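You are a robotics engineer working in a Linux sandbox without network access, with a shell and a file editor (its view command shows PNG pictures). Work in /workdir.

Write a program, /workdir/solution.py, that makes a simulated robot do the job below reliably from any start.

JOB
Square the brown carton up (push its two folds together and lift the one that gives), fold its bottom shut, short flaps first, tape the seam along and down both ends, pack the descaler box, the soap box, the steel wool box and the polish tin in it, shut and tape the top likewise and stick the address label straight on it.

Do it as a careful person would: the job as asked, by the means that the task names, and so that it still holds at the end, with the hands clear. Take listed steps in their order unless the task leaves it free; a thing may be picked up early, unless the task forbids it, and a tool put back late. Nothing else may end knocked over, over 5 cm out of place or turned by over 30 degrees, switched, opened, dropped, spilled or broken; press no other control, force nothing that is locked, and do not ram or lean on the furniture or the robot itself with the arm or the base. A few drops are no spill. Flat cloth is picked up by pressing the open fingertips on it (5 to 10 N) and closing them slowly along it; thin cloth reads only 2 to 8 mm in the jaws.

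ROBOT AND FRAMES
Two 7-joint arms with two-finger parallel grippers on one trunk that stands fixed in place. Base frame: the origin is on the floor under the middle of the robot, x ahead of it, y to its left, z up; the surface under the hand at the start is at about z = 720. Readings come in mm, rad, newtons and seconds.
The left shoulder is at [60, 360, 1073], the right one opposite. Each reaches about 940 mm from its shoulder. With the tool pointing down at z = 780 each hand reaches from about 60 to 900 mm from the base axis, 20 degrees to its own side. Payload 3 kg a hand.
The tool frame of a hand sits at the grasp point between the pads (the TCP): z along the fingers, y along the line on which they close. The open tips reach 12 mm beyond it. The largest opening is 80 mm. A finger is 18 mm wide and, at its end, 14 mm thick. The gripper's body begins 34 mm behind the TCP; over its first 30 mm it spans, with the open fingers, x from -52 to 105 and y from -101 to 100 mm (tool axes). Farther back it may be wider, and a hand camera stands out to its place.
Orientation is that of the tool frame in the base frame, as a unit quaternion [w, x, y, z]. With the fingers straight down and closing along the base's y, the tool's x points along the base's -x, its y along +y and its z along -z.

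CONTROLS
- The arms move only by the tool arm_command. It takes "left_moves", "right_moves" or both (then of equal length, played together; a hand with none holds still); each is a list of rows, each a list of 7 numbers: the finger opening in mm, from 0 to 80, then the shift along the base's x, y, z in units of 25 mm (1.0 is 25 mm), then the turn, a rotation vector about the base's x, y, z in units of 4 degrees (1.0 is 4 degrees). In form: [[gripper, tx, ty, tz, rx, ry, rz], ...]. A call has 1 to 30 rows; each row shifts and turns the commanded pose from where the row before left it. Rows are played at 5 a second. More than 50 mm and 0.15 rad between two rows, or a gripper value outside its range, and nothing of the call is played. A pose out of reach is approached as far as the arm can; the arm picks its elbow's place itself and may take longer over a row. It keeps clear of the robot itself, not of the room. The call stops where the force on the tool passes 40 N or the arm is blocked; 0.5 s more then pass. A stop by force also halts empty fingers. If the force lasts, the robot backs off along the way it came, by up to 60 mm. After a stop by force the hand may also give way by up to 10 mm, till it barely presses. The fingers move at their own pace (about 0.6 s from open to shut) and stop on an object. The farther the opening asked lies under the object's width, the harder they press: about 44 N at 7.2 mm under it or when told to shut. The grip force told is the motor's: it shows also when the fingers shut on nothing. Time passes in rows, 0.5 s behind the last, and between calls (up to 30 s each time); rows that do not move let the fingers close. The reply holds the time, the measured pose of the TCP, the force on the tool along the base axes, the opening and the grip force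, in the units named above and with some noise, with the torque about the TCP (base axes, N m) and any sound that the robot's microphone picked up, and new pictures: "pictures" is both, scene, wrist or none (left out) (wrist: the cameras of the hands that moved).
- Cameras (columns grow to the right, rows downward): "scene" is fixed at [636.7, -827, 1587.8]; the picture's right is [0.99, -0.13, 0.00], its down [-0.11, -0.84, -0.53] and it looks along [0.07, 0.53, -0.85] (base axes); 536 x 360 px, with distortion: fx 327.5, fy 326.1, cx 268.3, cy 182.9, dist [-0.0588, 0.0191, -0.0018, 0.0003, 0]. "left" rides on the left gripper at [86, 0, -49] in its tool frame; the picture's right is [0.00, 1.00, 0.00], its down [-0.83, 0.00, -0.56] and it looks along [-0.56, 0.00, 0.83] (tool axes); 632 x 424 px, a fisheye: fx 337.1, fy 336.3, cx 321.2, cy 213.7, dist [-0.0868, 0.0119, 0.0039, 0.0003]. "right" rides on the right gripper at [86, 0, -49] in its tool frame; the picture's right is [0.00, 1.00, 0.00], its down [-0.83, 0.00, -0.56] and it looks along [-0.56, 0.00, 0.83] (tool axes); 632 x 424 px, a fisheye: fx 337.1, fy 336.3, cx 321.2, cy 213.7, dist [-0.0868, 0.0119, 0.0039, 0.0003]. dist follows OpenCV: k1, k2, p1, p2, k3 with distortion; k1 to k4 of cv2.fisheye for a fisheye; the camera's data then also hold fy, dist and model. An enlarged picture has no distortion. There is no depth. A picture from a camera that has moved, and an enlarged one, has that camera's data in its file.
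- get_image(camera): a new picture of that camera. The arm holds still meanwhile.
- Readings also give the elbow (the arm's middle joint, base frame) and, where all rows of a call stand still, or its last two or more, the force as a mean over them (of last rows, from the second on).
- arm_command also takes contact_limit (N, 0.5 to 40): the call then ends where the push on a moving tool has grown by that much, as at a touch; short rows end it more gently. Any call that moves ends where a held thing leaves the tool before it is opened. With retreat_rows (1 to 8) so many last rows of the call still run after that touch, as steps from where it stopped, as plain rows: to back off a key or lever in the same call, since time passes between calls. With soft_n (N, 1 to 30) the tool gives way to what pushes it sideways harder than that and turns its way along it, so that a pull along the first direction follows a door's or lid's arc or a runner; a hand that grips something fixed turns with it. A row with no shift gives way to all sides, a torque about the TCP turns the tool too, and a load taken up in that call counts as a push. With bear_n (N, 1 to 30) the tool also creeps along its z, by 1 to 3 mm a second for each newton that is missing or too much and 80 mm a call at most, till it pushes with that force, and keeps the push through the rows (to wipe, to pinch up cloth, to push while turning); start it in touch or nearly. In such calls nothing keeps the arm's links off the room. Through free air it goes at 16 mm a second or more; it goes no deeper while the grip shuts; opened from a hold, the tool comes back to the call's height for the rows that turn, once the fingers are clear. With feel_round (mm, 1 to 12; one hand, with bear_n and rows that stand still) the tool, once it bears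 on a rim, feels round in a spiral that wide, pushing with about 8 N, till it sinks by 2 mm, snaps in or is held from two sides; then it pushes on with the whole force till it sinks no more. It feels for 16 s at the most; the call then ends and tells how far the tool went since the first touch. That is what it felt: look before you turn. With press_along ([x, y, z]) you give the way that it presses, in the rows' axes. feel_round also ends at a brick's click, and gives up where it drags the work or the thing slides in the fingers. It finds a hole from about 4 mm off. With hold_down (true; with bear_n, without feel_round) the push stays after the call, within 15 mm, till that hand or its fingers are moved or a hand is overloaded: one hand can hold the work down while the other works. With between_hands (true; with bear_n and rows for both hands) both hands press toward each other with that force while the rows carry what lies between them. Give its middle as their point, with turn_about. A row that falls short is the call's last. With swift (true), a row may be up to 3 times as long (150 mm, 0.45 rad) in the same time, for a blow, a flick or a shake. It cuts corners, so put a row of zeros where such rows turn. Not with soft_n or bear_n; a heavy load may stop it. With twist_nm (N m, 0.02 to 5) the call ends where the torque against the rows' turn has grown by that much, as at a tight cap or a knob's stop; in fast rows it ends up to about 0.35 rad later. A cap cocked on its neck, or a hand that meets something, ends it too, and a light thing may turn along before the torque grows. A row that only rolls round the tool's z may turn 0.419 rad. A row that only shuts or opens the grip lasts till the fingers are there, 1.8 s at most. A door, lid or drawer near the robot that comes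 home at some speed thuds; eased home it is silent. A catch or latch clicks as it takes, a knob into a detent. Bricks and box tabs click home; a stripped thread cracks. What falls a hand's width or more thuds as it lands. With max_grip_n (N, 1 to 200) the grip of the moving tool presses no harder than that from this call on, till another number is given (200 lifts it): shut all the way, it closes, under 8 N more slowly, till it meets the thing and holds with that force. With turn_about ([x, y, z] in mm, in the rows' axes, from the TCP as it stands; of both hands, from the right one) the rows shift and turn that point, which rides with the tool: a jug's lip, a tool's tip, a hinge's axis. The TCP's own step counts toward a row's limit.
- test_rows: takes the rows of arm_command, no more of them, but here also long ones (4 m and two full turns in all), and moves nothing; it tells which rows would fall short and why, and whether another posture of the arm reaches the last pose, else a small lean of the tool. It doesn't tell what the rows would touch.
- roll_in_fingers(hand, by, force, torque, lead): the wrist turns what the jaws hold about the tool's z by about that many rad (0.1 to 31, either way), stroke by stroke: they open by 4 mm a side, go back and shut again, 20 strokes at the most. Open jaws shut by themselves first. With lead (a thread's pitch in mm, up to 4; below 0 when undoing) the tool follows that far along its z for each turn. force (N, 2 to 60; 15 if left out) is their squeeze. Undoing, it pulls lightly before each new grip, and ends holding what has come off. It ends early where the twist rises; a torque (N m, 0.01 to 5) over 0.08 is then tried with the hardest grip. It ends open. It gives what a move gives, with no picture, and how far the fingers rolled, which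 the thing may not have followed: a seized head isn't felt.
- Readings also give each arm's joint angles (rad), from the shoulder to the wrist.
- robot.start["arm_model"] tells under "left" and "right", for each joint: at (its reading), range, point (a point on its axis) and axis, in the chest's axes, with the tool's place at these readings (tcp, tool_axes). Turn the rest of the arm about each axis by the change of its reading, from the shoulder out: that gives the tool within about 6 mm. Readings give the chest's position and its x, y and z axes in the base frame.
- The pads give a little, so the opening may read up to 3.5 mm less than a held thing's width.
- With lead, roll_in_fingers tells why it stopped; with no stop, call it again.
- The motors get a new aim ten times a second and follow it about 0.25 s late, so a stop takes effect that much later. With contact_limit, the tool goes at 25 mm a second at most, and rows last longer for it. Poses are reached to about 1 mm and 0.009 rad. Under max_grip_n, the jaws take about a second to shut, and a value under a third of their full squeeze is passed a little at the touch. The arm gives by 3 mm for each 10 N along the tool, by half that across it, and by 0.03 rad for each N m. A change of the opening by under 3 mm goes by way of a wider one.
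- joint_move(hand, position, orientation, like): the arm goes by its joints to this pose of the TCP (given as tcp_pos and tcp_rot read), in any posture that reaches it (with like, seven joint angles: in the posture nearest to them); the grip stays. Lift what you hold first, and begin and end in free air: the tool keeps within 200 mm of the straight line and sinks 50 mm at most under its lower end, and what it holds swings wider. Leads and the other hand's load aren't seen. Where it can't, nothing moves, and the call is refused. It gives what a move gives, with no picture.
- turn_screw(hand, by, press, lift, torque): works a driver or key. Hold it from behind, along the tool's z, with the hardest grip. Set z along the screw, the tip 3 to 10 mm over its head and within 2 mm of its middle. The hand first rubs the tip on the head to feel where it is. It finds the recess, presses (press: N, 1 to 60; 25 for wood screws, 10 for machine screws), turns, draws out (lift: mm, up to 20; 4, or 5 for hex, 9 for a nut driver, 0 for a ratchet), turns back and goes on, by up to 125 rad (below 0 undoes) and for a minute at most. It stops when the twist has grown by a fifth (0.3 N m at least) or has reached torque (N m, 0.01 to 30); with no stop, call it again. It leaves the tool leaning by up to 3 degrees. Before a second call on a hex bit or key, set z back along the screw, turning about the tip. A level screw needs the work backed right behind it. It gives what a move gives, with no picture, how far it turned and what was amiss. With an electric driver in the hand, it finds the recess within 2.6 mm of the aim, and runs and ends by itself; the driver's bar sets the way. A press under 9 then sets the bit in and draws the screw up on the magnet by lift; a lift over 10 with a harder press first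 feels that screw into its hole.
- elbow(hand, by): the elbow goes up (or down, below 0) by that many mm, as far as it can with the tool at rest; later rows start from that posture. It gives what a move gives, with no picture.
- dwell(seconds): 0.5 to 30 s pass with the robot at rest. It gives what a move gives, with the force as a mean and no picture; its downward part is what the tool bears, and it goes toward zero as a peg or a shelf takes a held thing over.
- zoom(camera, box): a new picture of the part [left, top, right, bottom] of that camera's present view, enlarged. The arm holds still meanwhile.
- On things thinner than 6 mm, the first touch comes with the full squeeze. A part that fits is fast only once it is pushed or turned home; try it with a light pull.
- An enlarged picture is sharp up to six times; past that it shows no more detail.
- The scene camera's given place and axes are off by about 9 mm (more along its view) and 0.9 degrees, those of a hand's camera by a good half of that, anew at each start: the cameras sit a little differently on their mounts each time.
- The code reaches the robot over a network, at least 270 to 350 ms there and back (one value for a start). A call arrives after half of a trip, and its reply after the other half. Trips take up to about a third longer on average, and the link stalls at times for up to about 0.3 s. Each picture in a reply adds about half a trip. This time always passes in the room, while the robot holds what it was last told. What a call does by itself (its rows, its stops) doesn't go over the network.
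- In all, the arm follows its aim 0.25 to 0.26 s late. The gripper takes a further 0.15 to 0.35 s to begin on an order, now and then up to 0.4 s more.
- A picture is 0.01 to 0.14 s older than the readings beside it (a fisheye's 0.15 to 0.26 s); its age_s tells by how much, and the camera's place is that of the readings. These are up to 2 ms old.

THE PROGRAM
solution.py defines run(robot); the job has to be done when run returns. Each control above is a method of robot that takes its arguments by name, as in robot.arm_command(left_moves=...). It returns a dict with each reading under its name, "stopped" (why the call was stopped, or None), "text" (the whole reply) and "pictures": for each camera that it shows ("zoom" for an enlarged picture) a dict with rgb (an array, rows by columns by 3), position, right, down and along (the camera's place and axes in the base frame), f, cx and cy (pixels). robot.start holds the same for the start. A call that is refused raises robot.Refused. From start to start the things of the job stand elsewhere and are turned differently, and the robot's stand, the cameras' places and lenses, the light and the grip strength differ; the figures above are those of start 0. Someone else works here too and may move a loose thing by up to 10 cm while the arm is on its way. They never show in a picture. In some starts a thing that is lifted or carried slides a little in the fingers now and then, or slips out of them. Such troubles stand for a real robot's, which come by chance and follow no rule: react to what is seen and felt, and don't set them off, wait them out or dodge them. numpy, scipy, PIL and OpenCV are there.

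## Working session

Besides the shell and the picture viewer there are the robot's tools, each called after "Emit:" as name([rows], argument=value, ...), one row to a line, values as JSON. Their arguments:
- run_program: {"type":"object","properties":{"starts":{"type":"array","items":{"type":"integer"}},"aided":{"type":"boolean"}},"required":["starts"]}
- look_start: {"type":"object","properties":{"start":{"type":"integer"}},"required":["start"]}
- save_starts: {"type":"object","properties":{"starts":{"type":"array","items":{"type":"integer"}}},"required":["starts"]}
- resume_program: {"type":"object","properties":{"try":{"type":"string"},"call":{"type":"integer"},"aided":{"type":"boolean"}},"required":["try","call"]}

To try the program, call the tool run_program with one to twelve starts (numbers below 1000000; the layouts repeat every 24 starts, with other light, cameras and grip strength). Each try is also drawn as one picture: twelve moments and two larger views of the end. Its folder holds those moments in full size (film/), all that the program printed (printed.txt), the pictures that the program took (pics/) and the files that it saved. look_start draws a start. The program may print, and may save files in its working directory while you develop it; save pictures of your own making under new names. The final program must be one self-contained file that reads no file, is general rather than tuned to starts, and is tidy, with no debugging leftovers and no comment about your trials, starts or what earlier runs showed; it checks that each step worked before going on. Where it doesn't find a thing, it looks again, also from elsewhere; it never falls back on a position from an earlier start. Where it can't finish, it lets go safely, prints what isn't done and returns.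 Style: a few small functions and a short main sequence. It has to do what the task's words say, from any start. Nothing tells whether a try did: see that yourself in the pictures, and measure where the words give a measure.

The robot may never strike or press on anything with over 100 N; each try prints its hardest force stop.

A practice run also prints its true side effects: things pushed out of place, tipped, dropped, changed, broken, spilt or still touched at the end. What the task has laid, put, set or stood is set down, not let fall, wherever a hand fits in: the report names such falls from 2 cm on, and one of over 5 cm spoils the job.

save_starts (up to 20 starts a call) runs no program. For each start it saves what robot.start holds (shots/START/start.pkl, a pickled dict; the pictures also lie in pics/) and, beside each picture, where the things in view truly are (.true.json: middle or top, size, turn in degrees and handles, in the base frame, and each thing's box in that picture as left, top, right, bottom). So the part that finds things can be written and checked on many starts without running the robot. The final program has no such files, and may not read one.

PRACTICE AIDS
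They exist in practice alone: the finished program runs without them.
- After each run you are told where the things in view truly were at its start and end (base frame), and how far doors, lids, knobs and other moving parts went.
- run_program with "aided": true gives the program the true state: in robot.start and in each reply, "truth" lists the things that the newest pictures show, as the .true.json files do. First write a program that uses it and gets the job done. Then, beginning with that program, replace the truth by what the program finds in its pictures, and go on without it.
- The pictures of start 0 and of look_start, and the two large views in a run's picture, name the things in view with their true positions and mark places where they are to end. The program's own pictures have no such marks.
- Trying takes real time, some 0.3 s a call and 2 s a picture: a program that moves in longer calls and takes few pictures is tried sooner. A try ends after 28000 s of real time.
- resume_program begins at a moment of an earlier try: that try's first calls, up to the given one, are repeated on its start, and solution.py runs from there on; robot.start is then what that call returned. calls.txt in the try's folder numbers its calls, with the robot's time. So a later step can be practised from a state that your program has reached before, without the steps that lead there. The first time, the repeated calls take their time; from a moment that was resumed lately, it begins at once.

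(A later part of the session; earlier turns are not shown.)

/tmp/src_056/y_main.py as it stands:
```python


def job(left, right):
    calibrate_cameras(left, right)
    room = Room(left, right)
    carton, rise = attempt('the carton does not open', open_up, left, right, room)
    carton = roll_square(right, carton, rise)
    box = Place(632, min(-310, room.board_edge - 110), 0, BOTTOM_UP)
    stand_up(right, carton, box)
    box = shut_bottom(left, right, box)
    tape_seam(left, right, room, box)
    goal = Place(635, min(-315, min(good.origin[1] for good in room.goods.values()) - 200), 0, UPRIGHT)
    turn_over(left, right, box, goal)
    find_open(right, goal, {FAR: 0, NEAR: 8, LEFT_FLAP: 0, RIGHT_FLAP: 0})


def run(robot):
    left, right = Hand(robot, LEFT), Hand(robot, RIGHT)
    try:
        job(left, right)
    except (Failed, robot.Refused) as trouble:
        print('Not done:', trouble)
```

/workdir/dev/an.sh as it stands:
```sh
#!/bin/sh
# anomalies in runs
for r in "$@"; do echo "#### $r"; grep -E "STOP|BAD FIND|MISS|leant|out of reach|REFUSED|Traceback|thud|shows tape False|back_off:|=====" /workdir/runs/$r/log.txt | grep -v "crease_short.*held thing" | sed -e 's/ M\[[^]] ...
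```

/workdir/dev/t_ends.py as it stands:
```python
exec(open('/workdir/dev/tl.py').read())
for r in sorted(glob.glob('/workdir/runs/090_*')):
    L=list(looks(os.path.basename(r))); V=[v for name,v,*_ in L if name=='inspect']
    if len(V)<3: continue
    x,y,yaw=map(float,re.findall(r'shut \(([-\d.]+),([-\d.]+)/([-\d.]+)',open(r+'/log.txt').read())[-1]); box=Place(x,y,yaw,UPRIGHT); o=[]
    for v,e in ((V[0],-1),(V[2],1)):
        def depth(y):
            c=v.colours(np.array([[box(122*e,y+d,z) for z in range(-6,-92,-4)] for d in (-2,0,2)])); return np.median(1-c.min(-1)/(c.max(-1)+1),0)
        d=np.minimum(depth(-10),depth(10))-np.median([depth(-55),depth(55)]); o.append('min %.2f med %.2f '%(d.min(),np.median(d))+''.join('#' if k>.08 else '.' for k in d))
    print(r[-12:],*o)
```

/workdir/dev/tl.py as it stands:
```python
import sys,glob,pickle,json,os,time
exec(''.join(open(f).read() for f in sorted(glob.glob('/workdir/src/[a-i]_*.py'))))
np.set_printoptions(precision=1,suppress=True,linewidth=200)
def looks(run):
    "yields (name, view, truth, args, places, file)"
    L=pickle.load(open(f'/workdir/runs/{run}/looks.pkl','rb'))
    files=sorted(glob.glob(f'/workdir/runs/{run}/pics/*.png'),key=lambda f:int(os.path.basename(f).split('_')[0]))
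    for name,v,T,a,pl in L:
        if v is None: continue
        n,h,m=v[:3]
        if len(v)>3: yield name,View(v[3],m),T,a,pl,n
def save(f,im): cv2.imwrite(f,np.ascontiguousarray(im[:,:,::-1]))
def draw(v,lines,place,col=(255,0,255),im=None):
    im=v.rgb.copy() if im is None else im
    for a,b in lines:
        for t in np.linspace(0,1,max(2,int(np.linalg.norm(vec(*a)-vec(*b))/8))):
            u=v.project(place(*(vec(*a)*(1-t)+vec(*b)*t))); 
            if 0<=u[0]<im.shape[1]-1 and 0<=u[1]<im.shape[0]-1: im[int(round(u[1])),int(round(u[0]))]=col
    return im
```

```bash
cd /workdir; cp dev/final_v1.py solution.py; sh dev/an.sh $(cd runs; ls -d 090_*); sed -i 's/08\[26\]_/090_/' dev/t_ends.py; python3 dev/t_ends.py
```

```text
#### 090_start240
=0@ 19 =1@ 67 =2@ 116 =3@ 162 =4@ 183 =5@ 278 =6@ 328 
365 926s lay_tape/return_gun:1025 r[693,-768,801] F[0,-1,0] g0.0 STOP row 1 (right hand): the held thing left the tool; the commanded pose is now the measured 
369 933s lay_tape/back_off:423 J r[559,-768,1080] F[0,0,0] g12.2 
=7@ 376 
#### 090_start242
=0@ 19 =1@ 65 =2@ 113 =3@ 160 =4@ 181 =5@ 268 =6@ 312 =7@ 360 
#### 090_start243
=0@ 19 =1@ 79 =2@ 127 =3@ 175 =4@ 196 =5@ 297 =6@ 340 =7@ 386 
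#### 090_start244
=0@ 19 =1@ 67 =2@ 115 =3@ 161 =4@ 182 =5@ 271 =6@ 314 =7@ 360 
#### 090_start246
=0@ 19 =1@ 72 =2@ 120 =3@ 166 =4@ 187 =5@ 287 =6@ 329 =7@ 375 
#### 090_start248
=0@ 19 =1@ 73 =2@ 123 =3@ 169 =4@ 190 =5@ 298 =6@ 348 =7@ 394 
#### 090_start249
=0@ 19 =1@ 65 =2@ 112 =3@ 158 =4@ 179 =5@ 292 =6@ 335 =7@ 381 
#### 090_start251
=0@ 19 =1@ 74 =2@ 120 =3@ 166 =4@ 187 =5@ 276 =6@ 320 =7@ 366 
#### 090_start252
=0@ 19 =1@ 65 =2@ 111 =3@ 157 =4@ 178 =5@ 265 =6@ 315 =7@ 361 
#### 090_start253
=0@ 19 =1@ 79 =2@ 127 =3@ 173 =4@ 194 =5@ 293 =6@ 336 =7@ 383 
#### 090_start255
=0@ 19 =1@ 65 =2@ 111 =3@ 157 =4@ 178 =5@ 269 =6@ 312 =7@ 358 
#### 090_start257
=0@ 19 =1@ 81 =2@ 128 =3@ 174 =4@ 195 =5@ 295 =6@ 339 =7@ 385 
090_start240 min 0.14 med 0.20 ###################### min 0.19 med 0.22 ######################
090_start242 min 0.14 med 0.21 ###################### min 0.18 med 0.22 ######################
090_start243 min 0.12 med 0.18 ###################### min 0.19 med 0.22 ######################
090_start244 min 0.15 med 0.21 ###################### min 0.19 med 0.23 ######################
090_start246 min 0.12 med 0.17 ###################### min 0.16 med 0.20 ######################
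090_start248 min 0.15 med 0.21 ###################### min 0.18 med 0.21 ######################
090_start249 min 0.11 med 0.19 ###################### min 0.17 med 0.21 ######################
090_start251 min 0.16 med 0.21 ###################### min 0.19 med 0.22 ######################
090_start252 min 0.16 med 0.22 ###################### min 0.19 med 0.23 ######################
090_start253 min 0.11 med 0.17 ###################### min 0.15 med 0.18 ######################
090_start255 min 0.17 med 0.21 ###################### min 0.19 med 0.23 ######################
090_start257 min 0.10 med 0.16 ###################### min 0.18 med 0.20 ######################
```

```bash
cd /workdir; cmp solution.py dev/final_v1.py && echo same; wc -l solution.py; ls; ls src dev
```

```text
same
1501 solution.py
dev
pics
runs
shots
solution.py
src
start0
view
dev:
an.sh
c.sh
cl.py
e1.py
ed.py
final_v1.py
flip.py
gun1.py
gun2.py
gun3.py
insp.py
k1.py
k2.py
kin.py
label.py
lay.py
lc.sh
lg.sh
lib0.py
mk.sh
mock.py
mock_more.py
mont.py
pack1.py
pack2.py
s12.py
s3.py
s4.py
s5.py
stat.py
t1.py
t_cal.py
t_cal2.py
t_cal3.py
t_cal4.py
t_cal5.py
t_cal6.py
t_cal7.py
t_cal8.py
t_col.py
t_ends.py
t_flap.py
t_in.py
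t_in2.py
t_in3.py
t_load.py
t_open.py
t_over.py
t_plan.py
t_reach.py
t_reach2.py
t_trace.py
tape_a_full.py
tape_b.py
tape_top.py
tile.py
tl.py
top.py
tp.py
tv.py
u.py
v1.py
x_gun.py
x_label.py
x_pry.py
x_room.py
x_slid.py
x_tape.py
z_dev.py

src:
a_base.py
b_vision.py
c_things.py
d_arms.py
e_square.py
f_flaps.py
g_tape.py
h_pack.py
i_label.py
y_main.py
```

```bash
cd /workdir; cat src/i_label.py; cat src/y_main.py; cat dev/mk.sh; cat dev/an.sh; cat dev/lc.sh
```

```text
# ---------------------------------------------------------------- the label

def label_pinch(frame, x, y, z, pitch, swing, gap=0):
    """The pose with the fingertips at a point, pointing ahead and down and swung sideways in the label's plane."""
    axes = frame.axes @ tool(vec(cos(pitch), 0, -sin(pitch)), -Y) @ rot(Y, -swing)
    return frame(x, y, z) - 12 * axes[:, 2], axes, gap


def brightness(view, label):
    return np.nanmedian(view.colours(patch(label, (-20, 45), (-28, 28), 0)))


def peel_label(left, right, room):
    """Pinches the label's free end, past the pads' groove, and peels it off the feeder, which then shows dark."""
    room.label = label = find_label(right, room.label, 15, 8)
    before = brightness(right.view, label)
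    room.aside, room.swing = next(((y, swing) for y, swing in ((0, 0), (0, 8), (-11, 8))
                                   if right.reaches(*label_pinch(label, -31, y, 3, 40, swing)[:2], 30)), (-22, 8))

    def tip(x, z, gap=0):
        return label_pinch(label, x, room.aside, z, 40, room.swing, gap)
    right.move(vec(660, -220, 1040), DOWN, 40)
    right.jump(*label_pinch(Place(710, -200, -15), 0, 0, 275, 40, 0)[:2], [0.3, 0.3, -0.1, 2.1, -1.55, 0.3, 0.3])
    right.follow([tip(-103, 90, 40), tip(-83, 4, 40)], tail=2)
    right.move(*tip(-31, 3, 40), step=8, tail=2)
    right.follow([tip(-31, 3 + 11.5 * t, 40 - 40 * t) for t in np.arange(1, 9) / 8], tail=5, max_grip_n=200)
    right.follow([tip(-41, 30), tip(-62, 70)], step=6, brushing=True)
    right.move(*tip(-108, 140), step=15, tail=1, brushing=True)
    if brightness(right.look(), label) < 0.6 * before:
        return True
    right.release(40)
    right.go_home(vec(660, -220, 1040))
    return False


def lay_label(left, right, room):
    """Lays the label on the left top flap; the left hand holds it there while the right finger comes off its glue."""
    def tip(x, z, gap=0, pitch=52):
        return label_pinch(room.carton, x, 42 + room.aside, z + 6.5, pitch, room.swing, gap)
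    right.follow([tip(-20, 150), tip(-25, 110)], step=25, tail=2, brushing=True)
    right.follow([tip(-25, 85), tip(-40, 62), tip(-53, 42), tip(-60, 18)], step=6, tail=2, brushing=True)
    left_beside(left, room.carton, 20)
    press_at(left, room.carton, 18, 62, 10)
    right.follow([tip(-60, 19 + gap / 4, gap) for gap in (4, 8, 12)], tail=3, brushing=True)
    right.follow([tip(-105, 22, 12, 60), tip(-120, 60, 12, 66)], step=4, brushing=True)
    right.move(*tip(-110, 200, 12, 66))
    lift_off(left)
    left.go_home(vec(480, 260, 1080))
    right.go_home(room.carton(0, 0, 240))


def find_laid_label(right, room):
    room.carton = box = find_shut(right, room.carton)
    poses = [overhead(*box(dx, dy, 200), box.yaw - 90, 20) for dx, dy in ((0, 20), (-40, -20), (30, 40))]
    place = Place(*box(-26, 42, 0)[:2], box.yaw, box.origin[2] + 7)
    label = seek(right, 'the label on the carton', LABEL, place, 25, 12, 0.52, poses)
    if not label.near(place, 30, 8):
        raise Failed('the label does not lie straight on the flap')
    return label


def stick_label(left, right, room):
    left.go_home(vec(480, 260, 1080))
    attempt('the label does not come off the feeder', peel_label, left, right, room)
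    lay_label(left, right, room)
    label = find_laid_label(right, room)
    for x in (44, 15, -15, -44):
        right.move(label(x, 0, 28), label.axes @ DOWN, 30, tail=1)
        right.touch(-26 * Z, 7, 3)
        right.shift(18 * Z)
    right.shift(100 * Z)
    find_laid_label(right, room)


# ---------------------------------------------------------------- the job

STEPS = (('square the carton up', square_up), ('fold the bottom shut', shut_bottom), ('tape the bottom', tape_seam),
         ('turn the carton over', turn_over), ('pack the goods', pack_goods), ('fold the top shut', shut_top),
         ('tape the top', tape_seam), ('stick the label on', stick_label))


def run(robot):
    left, right = Hand(robot, LEFT), Hand(robot, RIGHT)
    to_do = list(STEPS)
    try:
        calibrate_cameras(left, right)
        room = Room(left, right)
        while to_do:
            to_do[0][1](left, right, room)
            del to_do[0]
    except (Failed, robot.Refused) as trouble:
        print(f'Stopped: {trouble}. Not done:', ', '.join(what for what, _ in to_do))
        for hand in (right, left):
            with contextlib.suppress(Failed, robot.Refused):
                hand.withdraw()
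#!/bin/sh
# mk.sh [final]
cd /workdir
if [ "$1" = final ]; then cat src/[a-y]_*.py > solution.py; else cat src/[a-y]_*.py dev/z_dev.py $1 > solution.py; fi
python3 -m pyflakes solution.py 2>/dev/null; python3 -c "import runpy,os; os.chdir('/tmp'); runpy.run_path('/workdir/solution.py')"; wc -l solution.py
#!/bin/sh
# anomalies in runs
for r in "$@"; do echo "#### $r"; grep -E "STOP|BAD FIND|MISS|leant|out of reach|REFUSED|Traceback|thud|shows tape False|back_off:|=====" /workdir/runs/$r/log.txt | grep -v "crease_short.*held thing" | sed -e 's/ M\[[^]]*\]//g' -e 's/ q\[[^]]*\]//g' -e 's/  */ /g' -e "s/'//g" -e 's/approached as far as the arm can//' -e 's/===== \(.\) .* after call/=\1@/' -e 's/; the commanded.*TXT/ TXT/' | cut -c1-190 | awk '/^=/{printf "%s ",$0;n=1;next}{if(n)print "";n=0;print}END{print ""}'; done
#!/bin/sh
# lc.sh RUN FROMCALL TOCALL [width]
awk -v a=$2 -v b=$3 '$1+0>=a&&$1~/^[0-9]+$/{on=1} $1+0>b&&$1~/^[0-9]+$/{on=0} on' /workdir/runs/$1/log.txt | sed -e 's/  */ /g' -e "s/'//g" -e 's/approached as far as the arm can//' -e 's/; the commanded.*TXT/ TXT/' | cut -c1-${4:-200}
```

```bash
cd /workdir; ls runs | tail -30; cat dev/z_dev.py; cat dev/x_label.py
```

```text
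086_start205
086_start207
086_start209
086_start211
087_start211
088_start211
089_start217
089_start219
089_start221
089_start223
089_start226
089_start227
089_start230
089_start232
089_start234
089_start235
089_start236
089_start237
090_start240
090_start242
090_start243
090_start244
090_start246
090_start248
090_start249
090_start251
090_start252
090_start253
090_start255
090_start257


# ======== development only
import pickle, sys, time, traceback
np.set_printoptions(precision=1, suppress=True, linewidth=220)
LOG = open('log.txt', 'w', buffering=1)
def log(*a): print(*a, file=LOG)
class Spy:
    def __init__(s, robot):
        s.r, s.start, s.Refused, s.n, s.truth, s.fresh, s.looks = robot, robot.start, robot.Refused, 0, {}, {}, []
        s.aided = 'truth' in robot.start
    def __getattr__(s, name):
        def call(**k):
            st = [f for f in traceback.extract_stack() if f.filename.endswith('solution.py')]
            where = [f for f in st if f.name not in ('call', 'travel', 'play', 'follow', 'move', 'shift', 'run', 'job', 'touch', 'bear', 'grip', 'jump', 'wait', 'look', 'rise', '<lambda>', 'attempt', 'spied', 'seek', 'scene', 'release', 'go_home', 'job', '<genexpr>')]
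            tag = '/'.join(f.name for f in where[-2:]) + (':%d' % where[-1].lineno if where else '')
            try: r = getattr(s.r, name)(**k)
            except Exception as e: log('REFUSED', tag, name, e); raise
            s.n += 1
            if r.get('pictures') and 'truth' in r: s.fresh = {t['name']: t for t in r['truth']}; s.truth.update(s.fresh)
            hs = [h for h in (LEFT, RIGHT) if h + '_moves' in k or k.get('hand') == h]
            ex = [t for t in r['text'].split('\n') if t and not t.startswith(('clock', 'left_', 'right_', 'chest', 'stopped')) and 'so far' not in t and 'allow a turn' not in t and 'picture' not in t.lower()]
            o = ' '.join(f"{h[0]}{np.round(r[h+'_tcp_pos']).astype(int).tolist()} F{np.round(r[h+'_contact_force']).astype(int).tolist()} M{np.round(r[h+'_moment'],1).tolist()} g{r[h+'_opening']}" + (f" q{np.round(r[h+'_joint angles'],1).tolist()}" if name == 'joint_move' or ex else '') for h in hs).replace(', ', ',')
            stop = r.get('stopped') and ('touch' if 'as was asked' in r['stopped'] else 'STOP ' + r['stopped'][11:100])
            if name != 'get_image' or 'heard' in r['text']: log(s.n, '%.0fs' % r.get('clock', 0), tag, 'J' if name == 'joint_move' else 'B' if 'bear_n' in k else '', o, stop or '', 'TXT %s' % [e[:170] for e in ex] if ex else '')
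            s.last = r
            return r
        return call
    def scene(s):
        if not s.aided: return {}
        T = dict(s.fresh); s.get_image(camera='scene'); T.update(s.fresh); return T
def brief(T):
    c = T.get('brown carton')
    o = {n[13:].replace(' flap', '').replace('bottom', 'B').replace('top', 'T').replace(' ', ''): round(t['now']) for n, t in T.items() if 'now' in t and 'carton' in n and abs(t['now']) > 2 and ('wall' not in n or 'back' in n)}
    return f"{c and (c['centre'], c['yaw'], c['tilt'])} {o}"
def true_box(T, z):
    c = T['brown carton']; skew = T.get('brown carton back wall', {'now': 92})['now'] - 90
    up = z < 850
    p = vec(*c['centre']) + rot(Z, c['yaw']) @ vec(1.5 * skew, -86.5 if up else 86.5, 0)
    return Place(p[0], p[1], c['yaw'], z, 1)
def show(p): return f'({p.origin[0]:.1f},{p.origin[1]:.1f}/{p.yaw:.1f} s{p.score:.2f})'
def diff(p, q, per=360): return f'ERR({p.origin[0]-q.origin[0]:.1f},{p.origin[1]-q.origin[1]:.1f}/{wrap(p.yaw-q.yaw,per):.1f})'
_look = Hand.look
def look(self, *a):
    v = _look(self, *a); S.view = (S.n, self.name, self.mount, v.picture); S.truth_at_look = dict(S.fresh); return v
Hand.look = look
def keep(name, T, a):
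    S.looks.append((name, getattr(S, 'view', None), T, [x for x in a if isinstance(x, (dict, str)) and 'Place' not in repr(x)], [(*x.origin, x.yaw) for x in a if isinstance(x, Place)])); pickle.dump(S.looks, open('looks.pkl', 'wb'))
def spy(name, after, scene=True):
    f = globals()[name]
    def spied(*a, **k):
        miss = None
        try: r = f(*a, **k)
        except Failed as e: log('   MISS', name, e); r = None; miss = e
        T = S.scene() if scene else dict(S.fresh); keep(name, T, a)
        try: r2 = after(r, T, *a)
        except KeyError as e: r2 = None; S.aided and log('   no truth', name, e)
        if r2 is not None: log('   BAD FIND')
        if miss: raise miss
        return r
    globals()[name] = spied
def judge(r, t, per=360):
    if r: log('      ', diff(r, t, per))
    return t if not r or np.linalg.norm((r.origin - t.origin)[:2]) > 9 or abs(wrap(r.yaw - t.yaw, per)) > 5 else None
def _flat(r, T, *a):
    log('   flat', r and (show(r[0]), r[1]), brief(T)); c = T['brown carton']; r and judge(r[0], Place(*c['centre'][:2], c['yaw'] + 90))
def _lying(r, T, *a):
    log('   lying', r and show(r), brief(T)); c = T['brown carton']; return judge(r, Place(*c['centre'][:2], c['yaw'] + 90))
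def _gun(r, T, *a):
    log('   gun', r and show(r)); c = T['blue tape gun']; judge(r, Place(*c['centre'][:2], c['yaw']))
def _label(r, T, *a):
    c = T.get('address label'); log('   label', r and show(r), c and (c['centre'], c['yaw'], c['tilt'], c['foot_top_z'])); c = T['address label']
    return judge(r, Place(*c['centre'][:2], c['yaw'] + 90, c['centre'][2]))
def _state(r, T, *a): log('   state', r if isinstance(r, (bool, np.bool_)) else '', brief(T), [(n, T[n]['centre'], T[n].get('yaw'), T[n].get('tilt')) for n in ('blue tape gun',) if n in T])
def _open(r, T, right, guess, angles, *a):
    log('   box', r and (show(r[0]), [float(v) for v in r[1].values()][:2]), brief(T))
    t = true_box(T, guess.origin[2]); up = guess.origin[2] < 850; k = 'top' if up else 'bottom'
    A = {fl: T.get(f'brown carton {n} {k} flap', {'now': angles[fl]})['now'] for fl, n in ((FAR, 'right'), (NEAR, 'left'))}
    if judge(r and r[0], t) or max(abs(r[1][f] - A[f]) for f in A) > 12: return t, {**angles, **A}
def _shut(r, T, right, guess):
    log('   shut', r and show(r), brief(T)); return judge(r, true_box(T, guess.origin[2]))
def _goods(r, T, *a):
    room = next(x for x in a if isinstance(x, Room)); b = room.carton
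    log('   goods', r if r is None else np.round(r).tolist(), [(n[:4], np.round(b.local(vec(*T[n]['centre']))).tolist(), T[n].get('yaw'), T[n].get('tilt')) for n in GOODS if n in T and abs(b.local(vec(*T[n]['centre']))[1]) < 100])
def _plan(r, T, *a):
    if r: h, spot = r; log('   plan', a[3], h.hand.name, h.turn, h.height, np.round(h.axes[:, 2], 2).tolist(), spot and show(spot))
def _picked(r, T, room, name, hold):
    p, R = hold.hand.pose(); t = T[name]; log('   in hand', r, R.T @ (vec(*t['centre']) - p), t['tilt'], 'want', hold.axes.T @ (vec(0, 0, GOODS[name][0][2] / 2) - hold.tip) + (0, 0, 12))
_fg = Room.find_good
def find_good(self, view, name):
    r = _fg(self, view, name); t = S.fresh.get(name); keep('good', dict(S.fresh), [name])
    log('   good', name, r and show(r), r and t and diff(r, Place(*t['centre'][:2], t['yaw'] if 'box' in name else 0), 180)); return r
Room.find_good = find_good
_st = shows_tape
def shows_tape(v, b): r = _st(v, b); log('   shows tape', r); return r
_br = brightness
def brightness(v, l): r = _br(v, l); log('   brightness', r); return r
_tne = tape_near_end
def tape_near_end(gun):
    h = gun.hand; t = None
    if S.aided: h.look(); p, R = h.pose(); t = S.fresh.get('blue tape gun')
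    log('   gun in hand', t and -DOWN @ R.T @ (vec(*t['centre']) - p), 'roller', gun.roller(), 'ff', h.read('finger_force')); _tne(gun)
for n, f, sc in (('find_flat', _flat, 0), ('find_gun', _gun, 0), ('find_lying', _lying, 1), ('find_label', _label, 0), ('find_laid_label', _label, 1), ('find_open', _open, 1), ('find_shut', _shut, 1), ('take_over', _state, 1),
                 ('lay_tape', _state, 1), ('look_in', _goods, 0), ('plan_pick', _plan, 0), ('pick', _picked, 1)): spy(n, f, sc)
def dump(o): return ('P', *o.origin, o.yaw) if isinstance(o, Place) else {k: dump(v) for k, v in o.items()} if isinstance(o, dict) else o
def undump(o): return Place(o[1], o[2], o[4], o[3]) if isinstance(o, tuple) and o[0] == 'P' else {k: undump(v) for k, v in o.items()} if isinstance(o, dict) else o
def marked(k, what, step):
    def job(left, right, room):
        S.room = (left, right, room); log('=====', k, what, 'after call', S.n)
        pickle.dump((S.n, dump(room.__dict__), [(h.mount, h.aim, h.gap, h.load) for h in (left, right)]), open(f'state{k}.pkl', 'wb')); step(left, right, room)
    return what, job
STEPS = tuple(marked(k, *s) for k, s in enumerate(STEPS))
def resumed(robot, folder, k):
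    global S
    S = Spy(robot); left, right = Hand(S, LEFT), Hand(S, RIGHT); room = Room.__new__(Room)
    S.n, d, hs = pickle.load(open(f'/workdir/runs/{folder}/state{k}.pkl', 'rb')); room.__dict__ = undump(d)
    for h, v in zip((left, right), hs): h.mount, h.aim, h.gap, h.load = v
    return left, right, room
_run = run
def run(robot):
    global S
    S = Spy(robot)
    try: _run(S)
    except Exception: log(traceback.format_exc()); print(traceback.format_exc()[-100:])
    try:
        if getattr(S, 'room', None) and S.room[2].carton.origin[2] == UPRIGHT and S.room[0].aim[0][1] > 200:
            _, right, room = S.room; b = room.carton; right.rise(1050)
            for at, h in (((-235, 0, 115), -90), ((0, 0, 250), -90), ((180, -20, 110), -130)): right.look(*overhead(*b(*at), h, 0)); keep('inspect', {}, [])
            right.move(*overhead(600, -600, 1080))
    except Exception: log(traceback.format_exc())
    try: log('END', S.n, brief(S.scene()))
    except Exception: pass
def find_laid_label(right, room):
    right.look(*overhead(*room.carton(0, 20, 250), -90, 20)); t = S.fresh['address label']; log('LAID', room.carton.local(vec(*t['centre'])), t['yaw'], t['tilt'], t['foot_top_z'], brief(S.fresh)); raise Failed('end')
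def run(robot):
    global S
    S = Spy(robot); left, right = Hand(S, LEFT), Hand(S, RIGHT)
    try:
        calibrate_cameras(left, right); room = Room(left, right); log(show(room.carton))
        room.carton = Place(room.carton.origin[0]-30, -255, 0, 725)
        stick_label(left, right, room)
    except Failed as e: log(e)
    except Exception: log(traceback.format_exc())
```

```bash
cd /workdir; for r in runs/090_*; do echo "## $r"; grep -E "^   (label|shut) " $r/log.txt | tail -5 | sed 's/None//g; s/{}//' | tr '\n' ' '; echo; done; ls runs/090_start253 runs/090_start253/pics | head -120
```

```text
## runs/090_start240
   label (874.2,-75.0/10.6 s0.86)     shut (631.6,-339.1/0.5 s0.62)      label (600.3,-296.4/1.1 s0.85)     shut (632.0,-339.1/0.6 s0.62)      label (600.5,-296.4/1.2 s0.85)  
## runs/090_start242
   label (861.2,21.4/18.7 s0.85)     shut (634.2,-315.0/-4.1 s0.58)      label (606.3,-269.8/-4.1 s0.84)     shut (634.2,-315.4/-4.1 s0.58)      label (606.7,-270.0/-4.1 s0.84)  
## runs/090_start243
   label (905.0,71.0/6.0 s0.85)     shut (629.4,-317.4/-1.3 s0.61)      label (600.7,-273.2/-0.7 s0.85)     shut (629.0,-317.0/-1.3 s0.60)      label (600.9,-273.0/-1.1 s0.85)  
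## runs/090_start244
   label (873.4,-75.0/-7.0 s0.84)     shut (630.4,-315.6/0.9 s0.63)      label (600.8,-271.4/0.5 s0.84)     shut (630.8,-315.2/0.9 s0.62)      label (600.6,-271.2/0.9 s0.84)  
## runs/090_start246
   label (852.6,66.6/-4.0 s0.85)     shut (633.6,-316.6/-2.6 s0.61)      label (602.6,-273.8/-2.6 s0.85)     shut (633.6,-316.2/-2.6 s0.62)      label (602.6,-273.4/-2.6 s0.85)  
## runs/090_start248
   label (862.8,67.0/1.0 s0.83)     shut (636.8,-313.0/1.1 s0.58)      label (608.0,-269.1/0.7 s0.83)     shut (636.8,-313.4/1.1 s0.59)      label (608.0,-268.9/0.5 s0.83)  
## runs/090_start249
   label (857.0,101.6/1.0 s0.85)     shut (637.4,-318.0/-1.1 s0.62)      label (609.2,-274.5/-0.7 s0.85)     shut (637.8,-317.6/-1.1 s0.62)      label (609.0,-274.5/-0.7 s0.85)  
## runs/090_start251
   label (892.8,-42.6/-22.7 s0.85)     shut (636.2,-319.8/-0.2 s0.56)      label (604.9,-276.7/-1.2 s0.85)     shut (636.6,-319.4/-0.4 s0.57)      label (604.9,-277.2/-1.0 s0.85)  
## runs/090_start252
   label (872.0,68.4/-18.1 s0.84)     shut (641.2,-314.6/0.8 s0.63)      label (611.0,-273.6/-0.2 s0.83)     shut (641.2,-314.6/0.8 s0.62)      label (611.0,-273.0/-0.2 s0.83)  
## runs/090_start253
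   label (882.0,61.0/-9.8 s0.86)     shut (622.8,-318.2/-6.6 s0.61)      label (601.2,-279.9/-11.0 s0.85)     shut (622.8,-317.8/-6.6 s0.59)      label (601.2,-279.5/-11.0 s0.85)  
## runs/090_start255
   label (889.4,57.0/1.6 s0.84)     shut (636.2,-318.4/-1.2 s0.58)      label (601.7,-271.9/-1.6 s0.84)     shut (636.8,-318.0/-1.2 s0.59)      label (601.7,-271.9/-1.2 s0.84)  
## runs/090_start257
   label (901.4,-49.0/-9.6 s0.84)     shut (628.8,-312.8/-0.0 s0.62)      label (597.8,-270.8/-0.0 s0.85)     shut (629.2,-312.8/-0.0 s0.61)      label (597.8,-271.2/-0.0 s0.85)  
runs/090_start253:
calls.txt
film
film.png
log.txt
looks.pkl
pics
printed.txt
solution.py
state0.pkl
state1.pkl
state2.pkl
state3.pkl
state4.pkl
state5.pkl
state6.pkl
state7.pkl

runs/090_start253/pics:
000_left.json
000_left.png
000_right.json
000_right.png
000_scene.json
000_scene.png
002_left.json
002_left.png
002_right.json
002_right.png
004_left.json
004_left.png
004_right.json
004_right.png
005_left.json
005_left.png
005_right.json
005_right.png
007_left.json
007_left.png
007_right.json
007_right.png
008_left.json
008_left.png
008_right.json
008_right.png
012_right.json
012_right.png
014_right.json
014_right.png
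017_left.json
017_left.png
019_left.json
019_left.png
021_left.json
021_left.png
024_left.json
024_left.png
035_right.json
035_right.png
044_right.json
044_right.png
053_right.json
053_right.png
077_right.json
077_right.png
094_left.json
094_left.png
107_right.json
107_right.png
114_right.json
114_right.png
126_right.json
126_right.png
133_right.json
133_right.png
144_right.json
144_right.png
161_right.json
161_right.png
163_right.json
163_right.png
206_right.json
206_right.png
209_right.json
209_right.png
212_right.json
212_right.png
235_right.json
235_right.png
238_right.json
238_right.png
246_right.json
246_right.png
254_right.json
254_right.png
258_right.json
258_right.png
265_right.json
265_right.png
274_right.json
274_right.png
276_right.json
276_right.png
282_right.json
282_right.png
290_right.json
290_right.png
293_right.json
293_right.png
307_right.json
307_right.png
314_right.json
314_right.png
323_right.json
323_right.png
326_right.json
326_right.png
333_right.json
333_right.png
341_right.json
```

```bash
cd /workdir; awk '/===== 7/{on=1} on' runs/090_start253/log.txt | sed -e 's/  */ /g' | cut -c1-170; for r in runs/08[0-6]_*; do if [ -f $r/log.txt ]; then grep -E "^   label " $r/log.txt | sed -n '1p;$p' | tr '\n' ' ' | sed "s|^|$r|"; grep -E "^   shut " $r/log.txt | tail -1 | cut -c1-80; fi; done 2>/dev/null | cut -c1-260 | tail -40
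```

```text
===== 7 stick the label on after call 383
384 948s stick_label:1469 J l[480,260,1080] F[0,0,0] M[0.0,-0.0,0.0] g0.2 q[0.0,-0.4,0.2,2.4,0.1,1.1,0.2] 
385 952s peel_label/find_label:574 r[682,2,1019] F[0,-1,0] M[-0.0,0.0,0.0] g80.3 
 label (882.0,61.0/-9.8 s0.86) None
 brightness 202.94707912696134
387 954s stick_label/peel_label:1428 r[660,-219,1041] F[0,1,0] M[-0.0,0.0,-0.0] g40.2 
388 957s stick_label/peel_label:1429 J r[701,-198,1002] F[0,1,0] M[-0.0,0.0,-0.0] g40.2 q[0.4,0.3,-0.1,2.1,-1.5,0.4,0.3] 
389 960s stick_label/peel_label:1430 r[787,53,807] F[0,0,0] M[0.0,0.0,0.0] g40.2 
390 963s stick_label/peel_label:1431 r[839,46,805] F[0,0,0] M[0.0,0.0,0.0] g40.2 
391 966s stick_label/peel_label:1432 r[838,45,817] F[0,0,0] M[0.0,-0.0,0.0] g0.6 
392 969s stick_label/peel_label:1433 r[808,50,872] F[-1,-1,0] M[0.0,0.0,-0.0] g0.6 
393 972s stick_label/peel_label:1434 r[762,56,942] F[0,1,0] M[-0.0,0.0,-0.0] g0.6 
 brightness 79.68233060467384
395 978s stick_label/lay_label:1446 r[596,-296,945] F[0,0,0] M[0.0,0.0,-0.0] g0.6 
396 983s stick_label/lay_label:1447 r[561,-294,852] F[-1,1,0] M[0.0,0.0,0.0] g0.6 
397 984s lay_label/left_beside:881 l[480,260,1080] F[0,1,-1] M[-0.0,0.0,0.0] g0.2 
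398 987s lay_label/left_beside:882 J l[657,-55,1020] F[0,-1,0] M[-0.0,-0.0,0.0] g0.2 q[0.2,0.5,0.3,1.7,1.0,0.8,1.3] 
399 988s lay_label/press_at:899 l[658,-54,1042] F[0,0,0] M[-0.0,-0.0,0.0] g0.2 
400 991s lay_label/press_at:900 l[648,-256,861] F[0,-1,1] M[0.0,-0.0,0.0] g0.2 
401 994s lay_label/press_at:901 l[647,-257,840] F[0,0,1] M[0.0,-0.0,-0.0] g0.2 touch 
402 996s lay_label/press_at:902 B l[648,-257,840] F[2,-1,8] M[0.0,0.0,0.0] g0.2 
403 998s stick_label/lay_label:1450 r[560,-295,855] F[0,0,0] M[0.0,-0.0,0.0] g12.0 
404 1003s stick_label/lay_label:1451 r[503,-290,896] F[0,0,0] M[0.0,-0.0,0.0] g12.0 
405 1005s stick_label/lay_label:1452 r[512,-290,1036] F[0,0,0] M[-0.0,-0.0,0.0] g12.0 
406 1007s lay_label/lift_off:906 l[647,-56,984] F[0,-1,-1] M[-0.0,0.0,-0.0] g0.2 
407 1009s stick_label/lay_label:1454 J l[480,260,1080] F[0,0,1] M[0.0,-0.0,-0.0] g0.2 q[0.0,-0.4,0.2,2.4,0.1,1.1,0.2] 
408 1014s stick_label/lay_label:1455 J r[626,-317,1058] F[0,0,0] M[-0.0,0.0,0.0] g12.0 q[-0.2,0.1,0.3,2.0,-0.0,1.1,0.1] 
409 1017s find_laid_label/find_shut:802 r[626,-317,1058] F[1,0,-1] M[0.0,0.0,-0.0] g79.8 
 shut (622.8,-318.2/-6.6 s0.61) None {}
411 1019s stick_label/find_laid_label:1462 r[625,-298,1018] F[0,1,-1] M[-0.0,0.0,0.0] g79.8 
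 label (601.2,-279.9/-11.0 s0.85) None
413 1022s stick_label:1474 r[644,-288,852] F[-1,0,0] M[-0.0,0.0,0.0] g30.4 
414 1025s stick_label:1475 r[644,-289,838] F[1,-1,0] M[-0.0,-0.0,0.0] g30.6 touch 
415 1026s stick_label:1476 r[645,-288,856] F[0,1,-1] M[0.0,-0.0,0.0] g30.2 
416 1027s stick_label:1474 r[616,-282,853] F[-1,0,1] M[-0.0,0.0,-0.0] g30.2 
417 1029s stick_label:1475 r[616,-283,838] F[0,0,0] M[-0.0,-0.0,0.0] g30.3 touch 
418 1030s stick_label:1476 r[616,-282,856] F[0,0,0] M[0.0,-0.0,0.0] g29.8 
419 1032s stick_label:1474 r[586,-276,853] F[1,0,0] M[-0.0,0.0,-0.0] g29.8 
420 1034s stick_label:1475 r[586,-276,838] F[0,0,0] M[0.0,-0.0,-0.0] g29.8 touch 
421 1035s stick_label:1476 r[586,-277,855] F[0,0,0] M[0.0,0.0,0.0] g29.8 
422 1036s stick_label:1474 r[558,-272,853] F[0,0,0] M[-0.0,0.0,-0.0] g29.8 
423 1038s stick_label:1475 r[558,-271,838] F[0,0,0] M[0.0,0.0,0.0] g29.8 touch 
424 1039s stick_label:1476 r[558,-272,855] F[0,0,0] M[0.0,-0.0,0.0] g29.8 
425 1041s stick_label:1477 r[558,-272,956] F[0,-1,0] M[-0.0,0.0,-0.0] g29.8 
426 1044s find_laid_label/find_shut:802 r[623,-319,1058] F[0,1,0] M[-0.0,0.0,-0.0] g79.6 
 shut (622.8,-317.8/-6.6 s0.59) None {}
428 1046s stick_label/find_laid_label:1462 r[625,-297,1018] F[0,-1,1] M[0.0,-0.0,-0.0] g79.6 
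 label (601.2,-279.5/-11.0 s0.85) None
430 1047s r[624,-298,1050] F[0,0,0] M[0.0,0.0,0.0] g79.6 
431 1050s r[389,-292,933] F[0,0,0] M[0.0,0.0,0.0] g79.6 
433 1052s r[623,-318,1069] F[0,0,-1] M[0.0,0.0,-0.0] g79.6 
435 1055s r[798,-358,928] F[0,0,0] M[0.0,-0.0,0.0] g79.6 
437 1061s r[600,-601,1080] F[0,0,0] M[-0.0,0.0,0.0] g79.6 
END 437 None {}
runs/082_start145   label (858.0,61.0/11.4 s0.86) ([858.0, 61.0, 795.0], -79.0, 0, [794.0, 796.0])    label (622.2,-275.4/5.7 s0.86) ([623.0, -275.0, 825.0], -84.0, 0, [825.0, 825.0])    shut (641.8,-316.6/5.7 s0.62) ([631.0, -230.0, 772.0], 6.0, 90) {'frontT'
runs/082_start146   label (860.4,22.0/18.5 s0.86) ([860.0, 22.0, 795.0], -71.0, 0, [794.0, 796.0])    label (619.6,-278.5/-4.1 s0.86) ([620.0, -278.0, 825.0], -94.0, 0, [825.0, 825.0])    shut (627.0,-320.0/-4.1 s0.59) ([630.0, -233.0, 772.0], -4.0, 90) {'fron
runs/082_start147   label (906.6,71.0/6.0 s0.87) ([907.0, 71.0, 795.0], -84.0, 0, [794.0, 796.0])    label (624.2,-274.4/-1.3 s0.83) ([624.0, -274.0, 825.0], -91.0, 0, [825.0, 825.0])    shut (628.0,-318.8/-1.7 s0.59) ([628.0, -231.0, 772.0], -2.0, 90) {'backT
runs/082_start148   label (875.0,-75.0/-7.0 s0.84) ([874.0, -74.0, 795.0], -97.0, 0, [794.0, 796.0])    label None ([701.0, -264.0, 971.0], 93.0, 89, [908.0, 1035.0])    shut (634.0,-315.8/2.5 s0.55) ([627.0, -229.0, 772.0], 2.0, 90) {'backT': 90,
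runs/082_start149   label (869.0,76.0/0.0 s0.84) ([869.0, 77.0, 795.0], -90.0, 0, [794.0, 796.0])    label (628.5,-275.6/-1.0 s0.86) ([629.0, -275.0, 825.0], -91.0, 0, [825.0, 825.0])    shut (635.8,-319.6/-1.4 s0.64) ([635.0, -232.0, 772.0], -2.0, 90) {'backT
runs/082_start151   label (863.0,93.4/3.4 s0.86) ([863.0, 94.0, 795.0], -87.0, 0, [794.0, 796.0])    label (625.8,-272.0/-0.9 s0.84) ([626.0, -272.0, 825.0], -91.0, 0, [825.0, 825.0])    shut (634.2,-317.4/-1.3 s0.60) ([633.0, -231.0, 772.0], -1.0, 90) {'backT
runs/082_start153   label (858.0,102.0/0.6 s0.86) ([857.0, 102.0, 795.0], -89.0, 0, [794.0, 796.0])    label None ([702.0, -270.0, 964.0], 88.0, 92, [902.0, 1026.0])    shut (629.0,-315.8/-1.6 s0.52) ([629.0, -230.0, 772.0], -2.0, 90) {'backT': 9
runs/082_start154   label (873.0,30.6/6.6 s0.86) ([873.0, 31.0, 795.0], -83.0, 0, [794.0, 796.0])    label (625.9,-274.2/-1.2 s0.85) ([626.0, -275.0, 825.0], -91.0, 0, [825.0, 825.0])    shut (637.4,-318.8/-1.2 s0.61) ([636.0, -233.0, 772.0], -1.0, 90) {'backT
runs/082_start157   label (881.4,61.6/-9.6 s0.86) ([882.0, 62.0, 795.0], -100.0, 0, [794.0, 796.0])    label (622.1,-278.6/-0.6 s0.85) ([623.0, -278.0, 825.0], -90.0, 0, [825.0, 825.0])    shut (627.6,-320.6/-0.6 s0.62) ([626.0, -233.0, 772.0], -1.0, 90) {'bac
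runs/082_start158   label (892.0,42.6/3.0 s0.83) ([892.0, 43.0, 795.0], -87.0, 0, [794.0, 796.0])    label (629.7,-273.5/-4.0 s0.85) ([630.0, -273.0, 825.0], -94.0, 0, [825.0, 826.0])    shut (634.4,-317.4/-4.0 s0.58) ([638.0, -230.0, 772.0], -4.0, 90) {'backT
runs/082_start159   label (889.0,58.0/1.6 s0.84) ([889.0, 58.0, 795.0], -88.0, 0, [794.0, 796.0])    label (888.6,57.4/1.6 s0.86) ([889.0, 58.0, 795.0], -88.0, 0, [794.0, 796.0])    shut (642.4,-319.0/-1.1 s0.60) ([641.0, -233.0, 772.0], -1.0, 90) {'frontT': 
runs/082_start161   label (900.4,-50.0/-9.4 s0.84) ([902.0, -50.0, 795.0], -100.0, 0, [794.0, 796.0])    label None ([712.0, -276.0, 966.0], 88.0, 92, [901.0, 1030.0])    shut (638.6,-323.2/-1.6 s0.46) ([639.0, -237.0, 772.0], -2.0, 90) {'frontT': 
runs/083_start148   label (874.6,-74.6/-7.4 s0.84) ([874.0, -74.0, 795.0], -97.0, 0, [794.0, 796.0])    label (874.6,-74.2/-7.0 s0.85) ([874.0, -74.0, 795.0], -97.0, 0, [794.0, 796.0]) runs/083_start153   label (857.6,102.0/0.6 s0.87) ([857.0, 102.0, 795.0], -
runs/086_start194   label (861.4,21.0/18.7 s0.86) ([860.0, 22.0, 795.0], -71.0, 0, [794.0, 796.0])    label (606.9,-268.9/-0.7 s0.84) ([607.0, -269.0, 825.0], -91.0, 0, [825.0, 825.0])    shut (636.8,-315.2/-0.7 s0.58) ([635.0, -228.0, 772.0], -1.0, 90) {'back
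runs/086_start195   label (906.0,71.4/6.0 s0.88) ([907.0, 71.0, 795.0], -84.0, 0, [794.0, 796.0])    label (906.4,71.4/6.0 s0.83) ([907.0, 71.0, 795.0], -84.0, 0, [794.0, 796.0])    shut (634.6,-316.8/-0.0 s0.57) ([632.0, -230.0, 772.0], 0.0, 90) {'frontT': 9
runs/086_start196   label (874.4,-74.4/-7.0 s0.84) ([874.0, -74.0, 795.0], -97.0, 0, [794.0, 796.0])    label (599.8,-272.7/-0.7 s0.82) ([600.0, -272.0, 825.0], -91.0, 0, [825.0, 825.0])    shut (631.0,-315.6/-1.1 s0.58) ([630.0, -229.0, 772.0], -1.0, 90) {'ba
runs/086_start198   label (851.6,66.0/-4.0 s0.82) ([852.0, 66.0, 795.0], -94.0, 0, [794.0, 796.0])    label (604.6,-280.1/-1.1 s0.85) ([605.0, -279.0, 825.0], -91.0, 0, [825.0, 825.0])    shut (634.2,-321.6/-1.1 s0.63) ([633.0, -233.0, 772.0], -1.0, 90) {'back
runs/086_start200   label (864.0,67.4/1.0 s0.88) ([864.0, 68.0, 795.0], -89.0, 0, [794.0, 796.0])    label (607.1,-275.7/-2.0 s0.83) ([607.0, -276.0, 825.0], -92.0, 0, [825.0, 825.0])    shut (633.2,-317.2/-2.0 s0.57) ([633.0, -230.0, 772.0], -2.0, 90) {'backT
runs/086_start201   label (858.4,102.6/0.6 s0.85) ([857.0, 102.0, 795.0], -89.0, 0, [794.0, 796.0])    label (609.8,-269.2/-0.9 s0.83) ([610.0, -270.0, 825.0], -91.0, 0, [825.0, 825.0])    shut (640.8,-309.6/-0.9 s0.56) ([640.0, -224.0, 772.0], -1.0, 90) {'bac
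runs/086_start204   label (871.4,68.6/-18.1 s0.83) ([872.0, 68.0, 795.0], -108.0, 0, [794.0, 796.0])    label (597.5,-275.8/0.0 s0.85) ([598.0, -276.0, 825.0], -90.0, 0, [825.0, 825.0])    shut (629.8,-319.4/-0.4 s0.58) ([628.0, -232.0, 772.0], 0.0, 90) {'back
runs/086_start205   label (881.6,61.0/-9.6 s0.86) ([882.0, 62.0, 795.0], -100.0, 0, [794.0, 796.0])    label (610.5,-274.1/-5.3 s0.85) ([611.0, -274.0, 825.0], -95.0, 0, [825.0, 825.0])    shut (636.2,-320.2/-4.9 s0.62) ([642.0, -233.0, 772.0], -5.0, 90) {'bac
runs/086_start207   label (889.0,58.0/1.6 s0.87) ([889.0, 58.0, 795.0], -88.0, 0, [794.0, 796.0])    label (605.6,-273.5/-2.4 s0.86) ([606.0, -273.0, 825.0], -93.0, 0, [825.0, 825.0])    shut (634.2,-316.6/-2.4 s0.61) ([635.0, -230.0, 772.0], -2.0, 90) {'backT
runs/086_start209   label (901.0,-48.6/-9.4 s0.87) ([902.0, -50.0, 795.0], -100.0, 0, [794.0, 796.0])    label (618.6,-269.9/-3.8 s0.84) ([618.0, -271.0, 825.0], -94.0, 0, [825.0, 825.0])    shut (644.6,-314.4/-3.4 s0.61) ([647.0, -229.0, 772.0], -4.0, 90) {'f
runs/086_start211   label (903.4,50.4/-7.0 s0.85) ([902.0, 50.0, 795.0], -97.0, 0, [794.0, 796.0])    label (903.4,50.4/-7.0 s0.85) ([902.0, 50.0, 795.0], -97.0, 0, [794.0, 796.0])    shut (638.8,-312.4/2.0 s0.42) ([638.0, -400.0, 856.0], 2.0, 90) {'leftB': 94
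```

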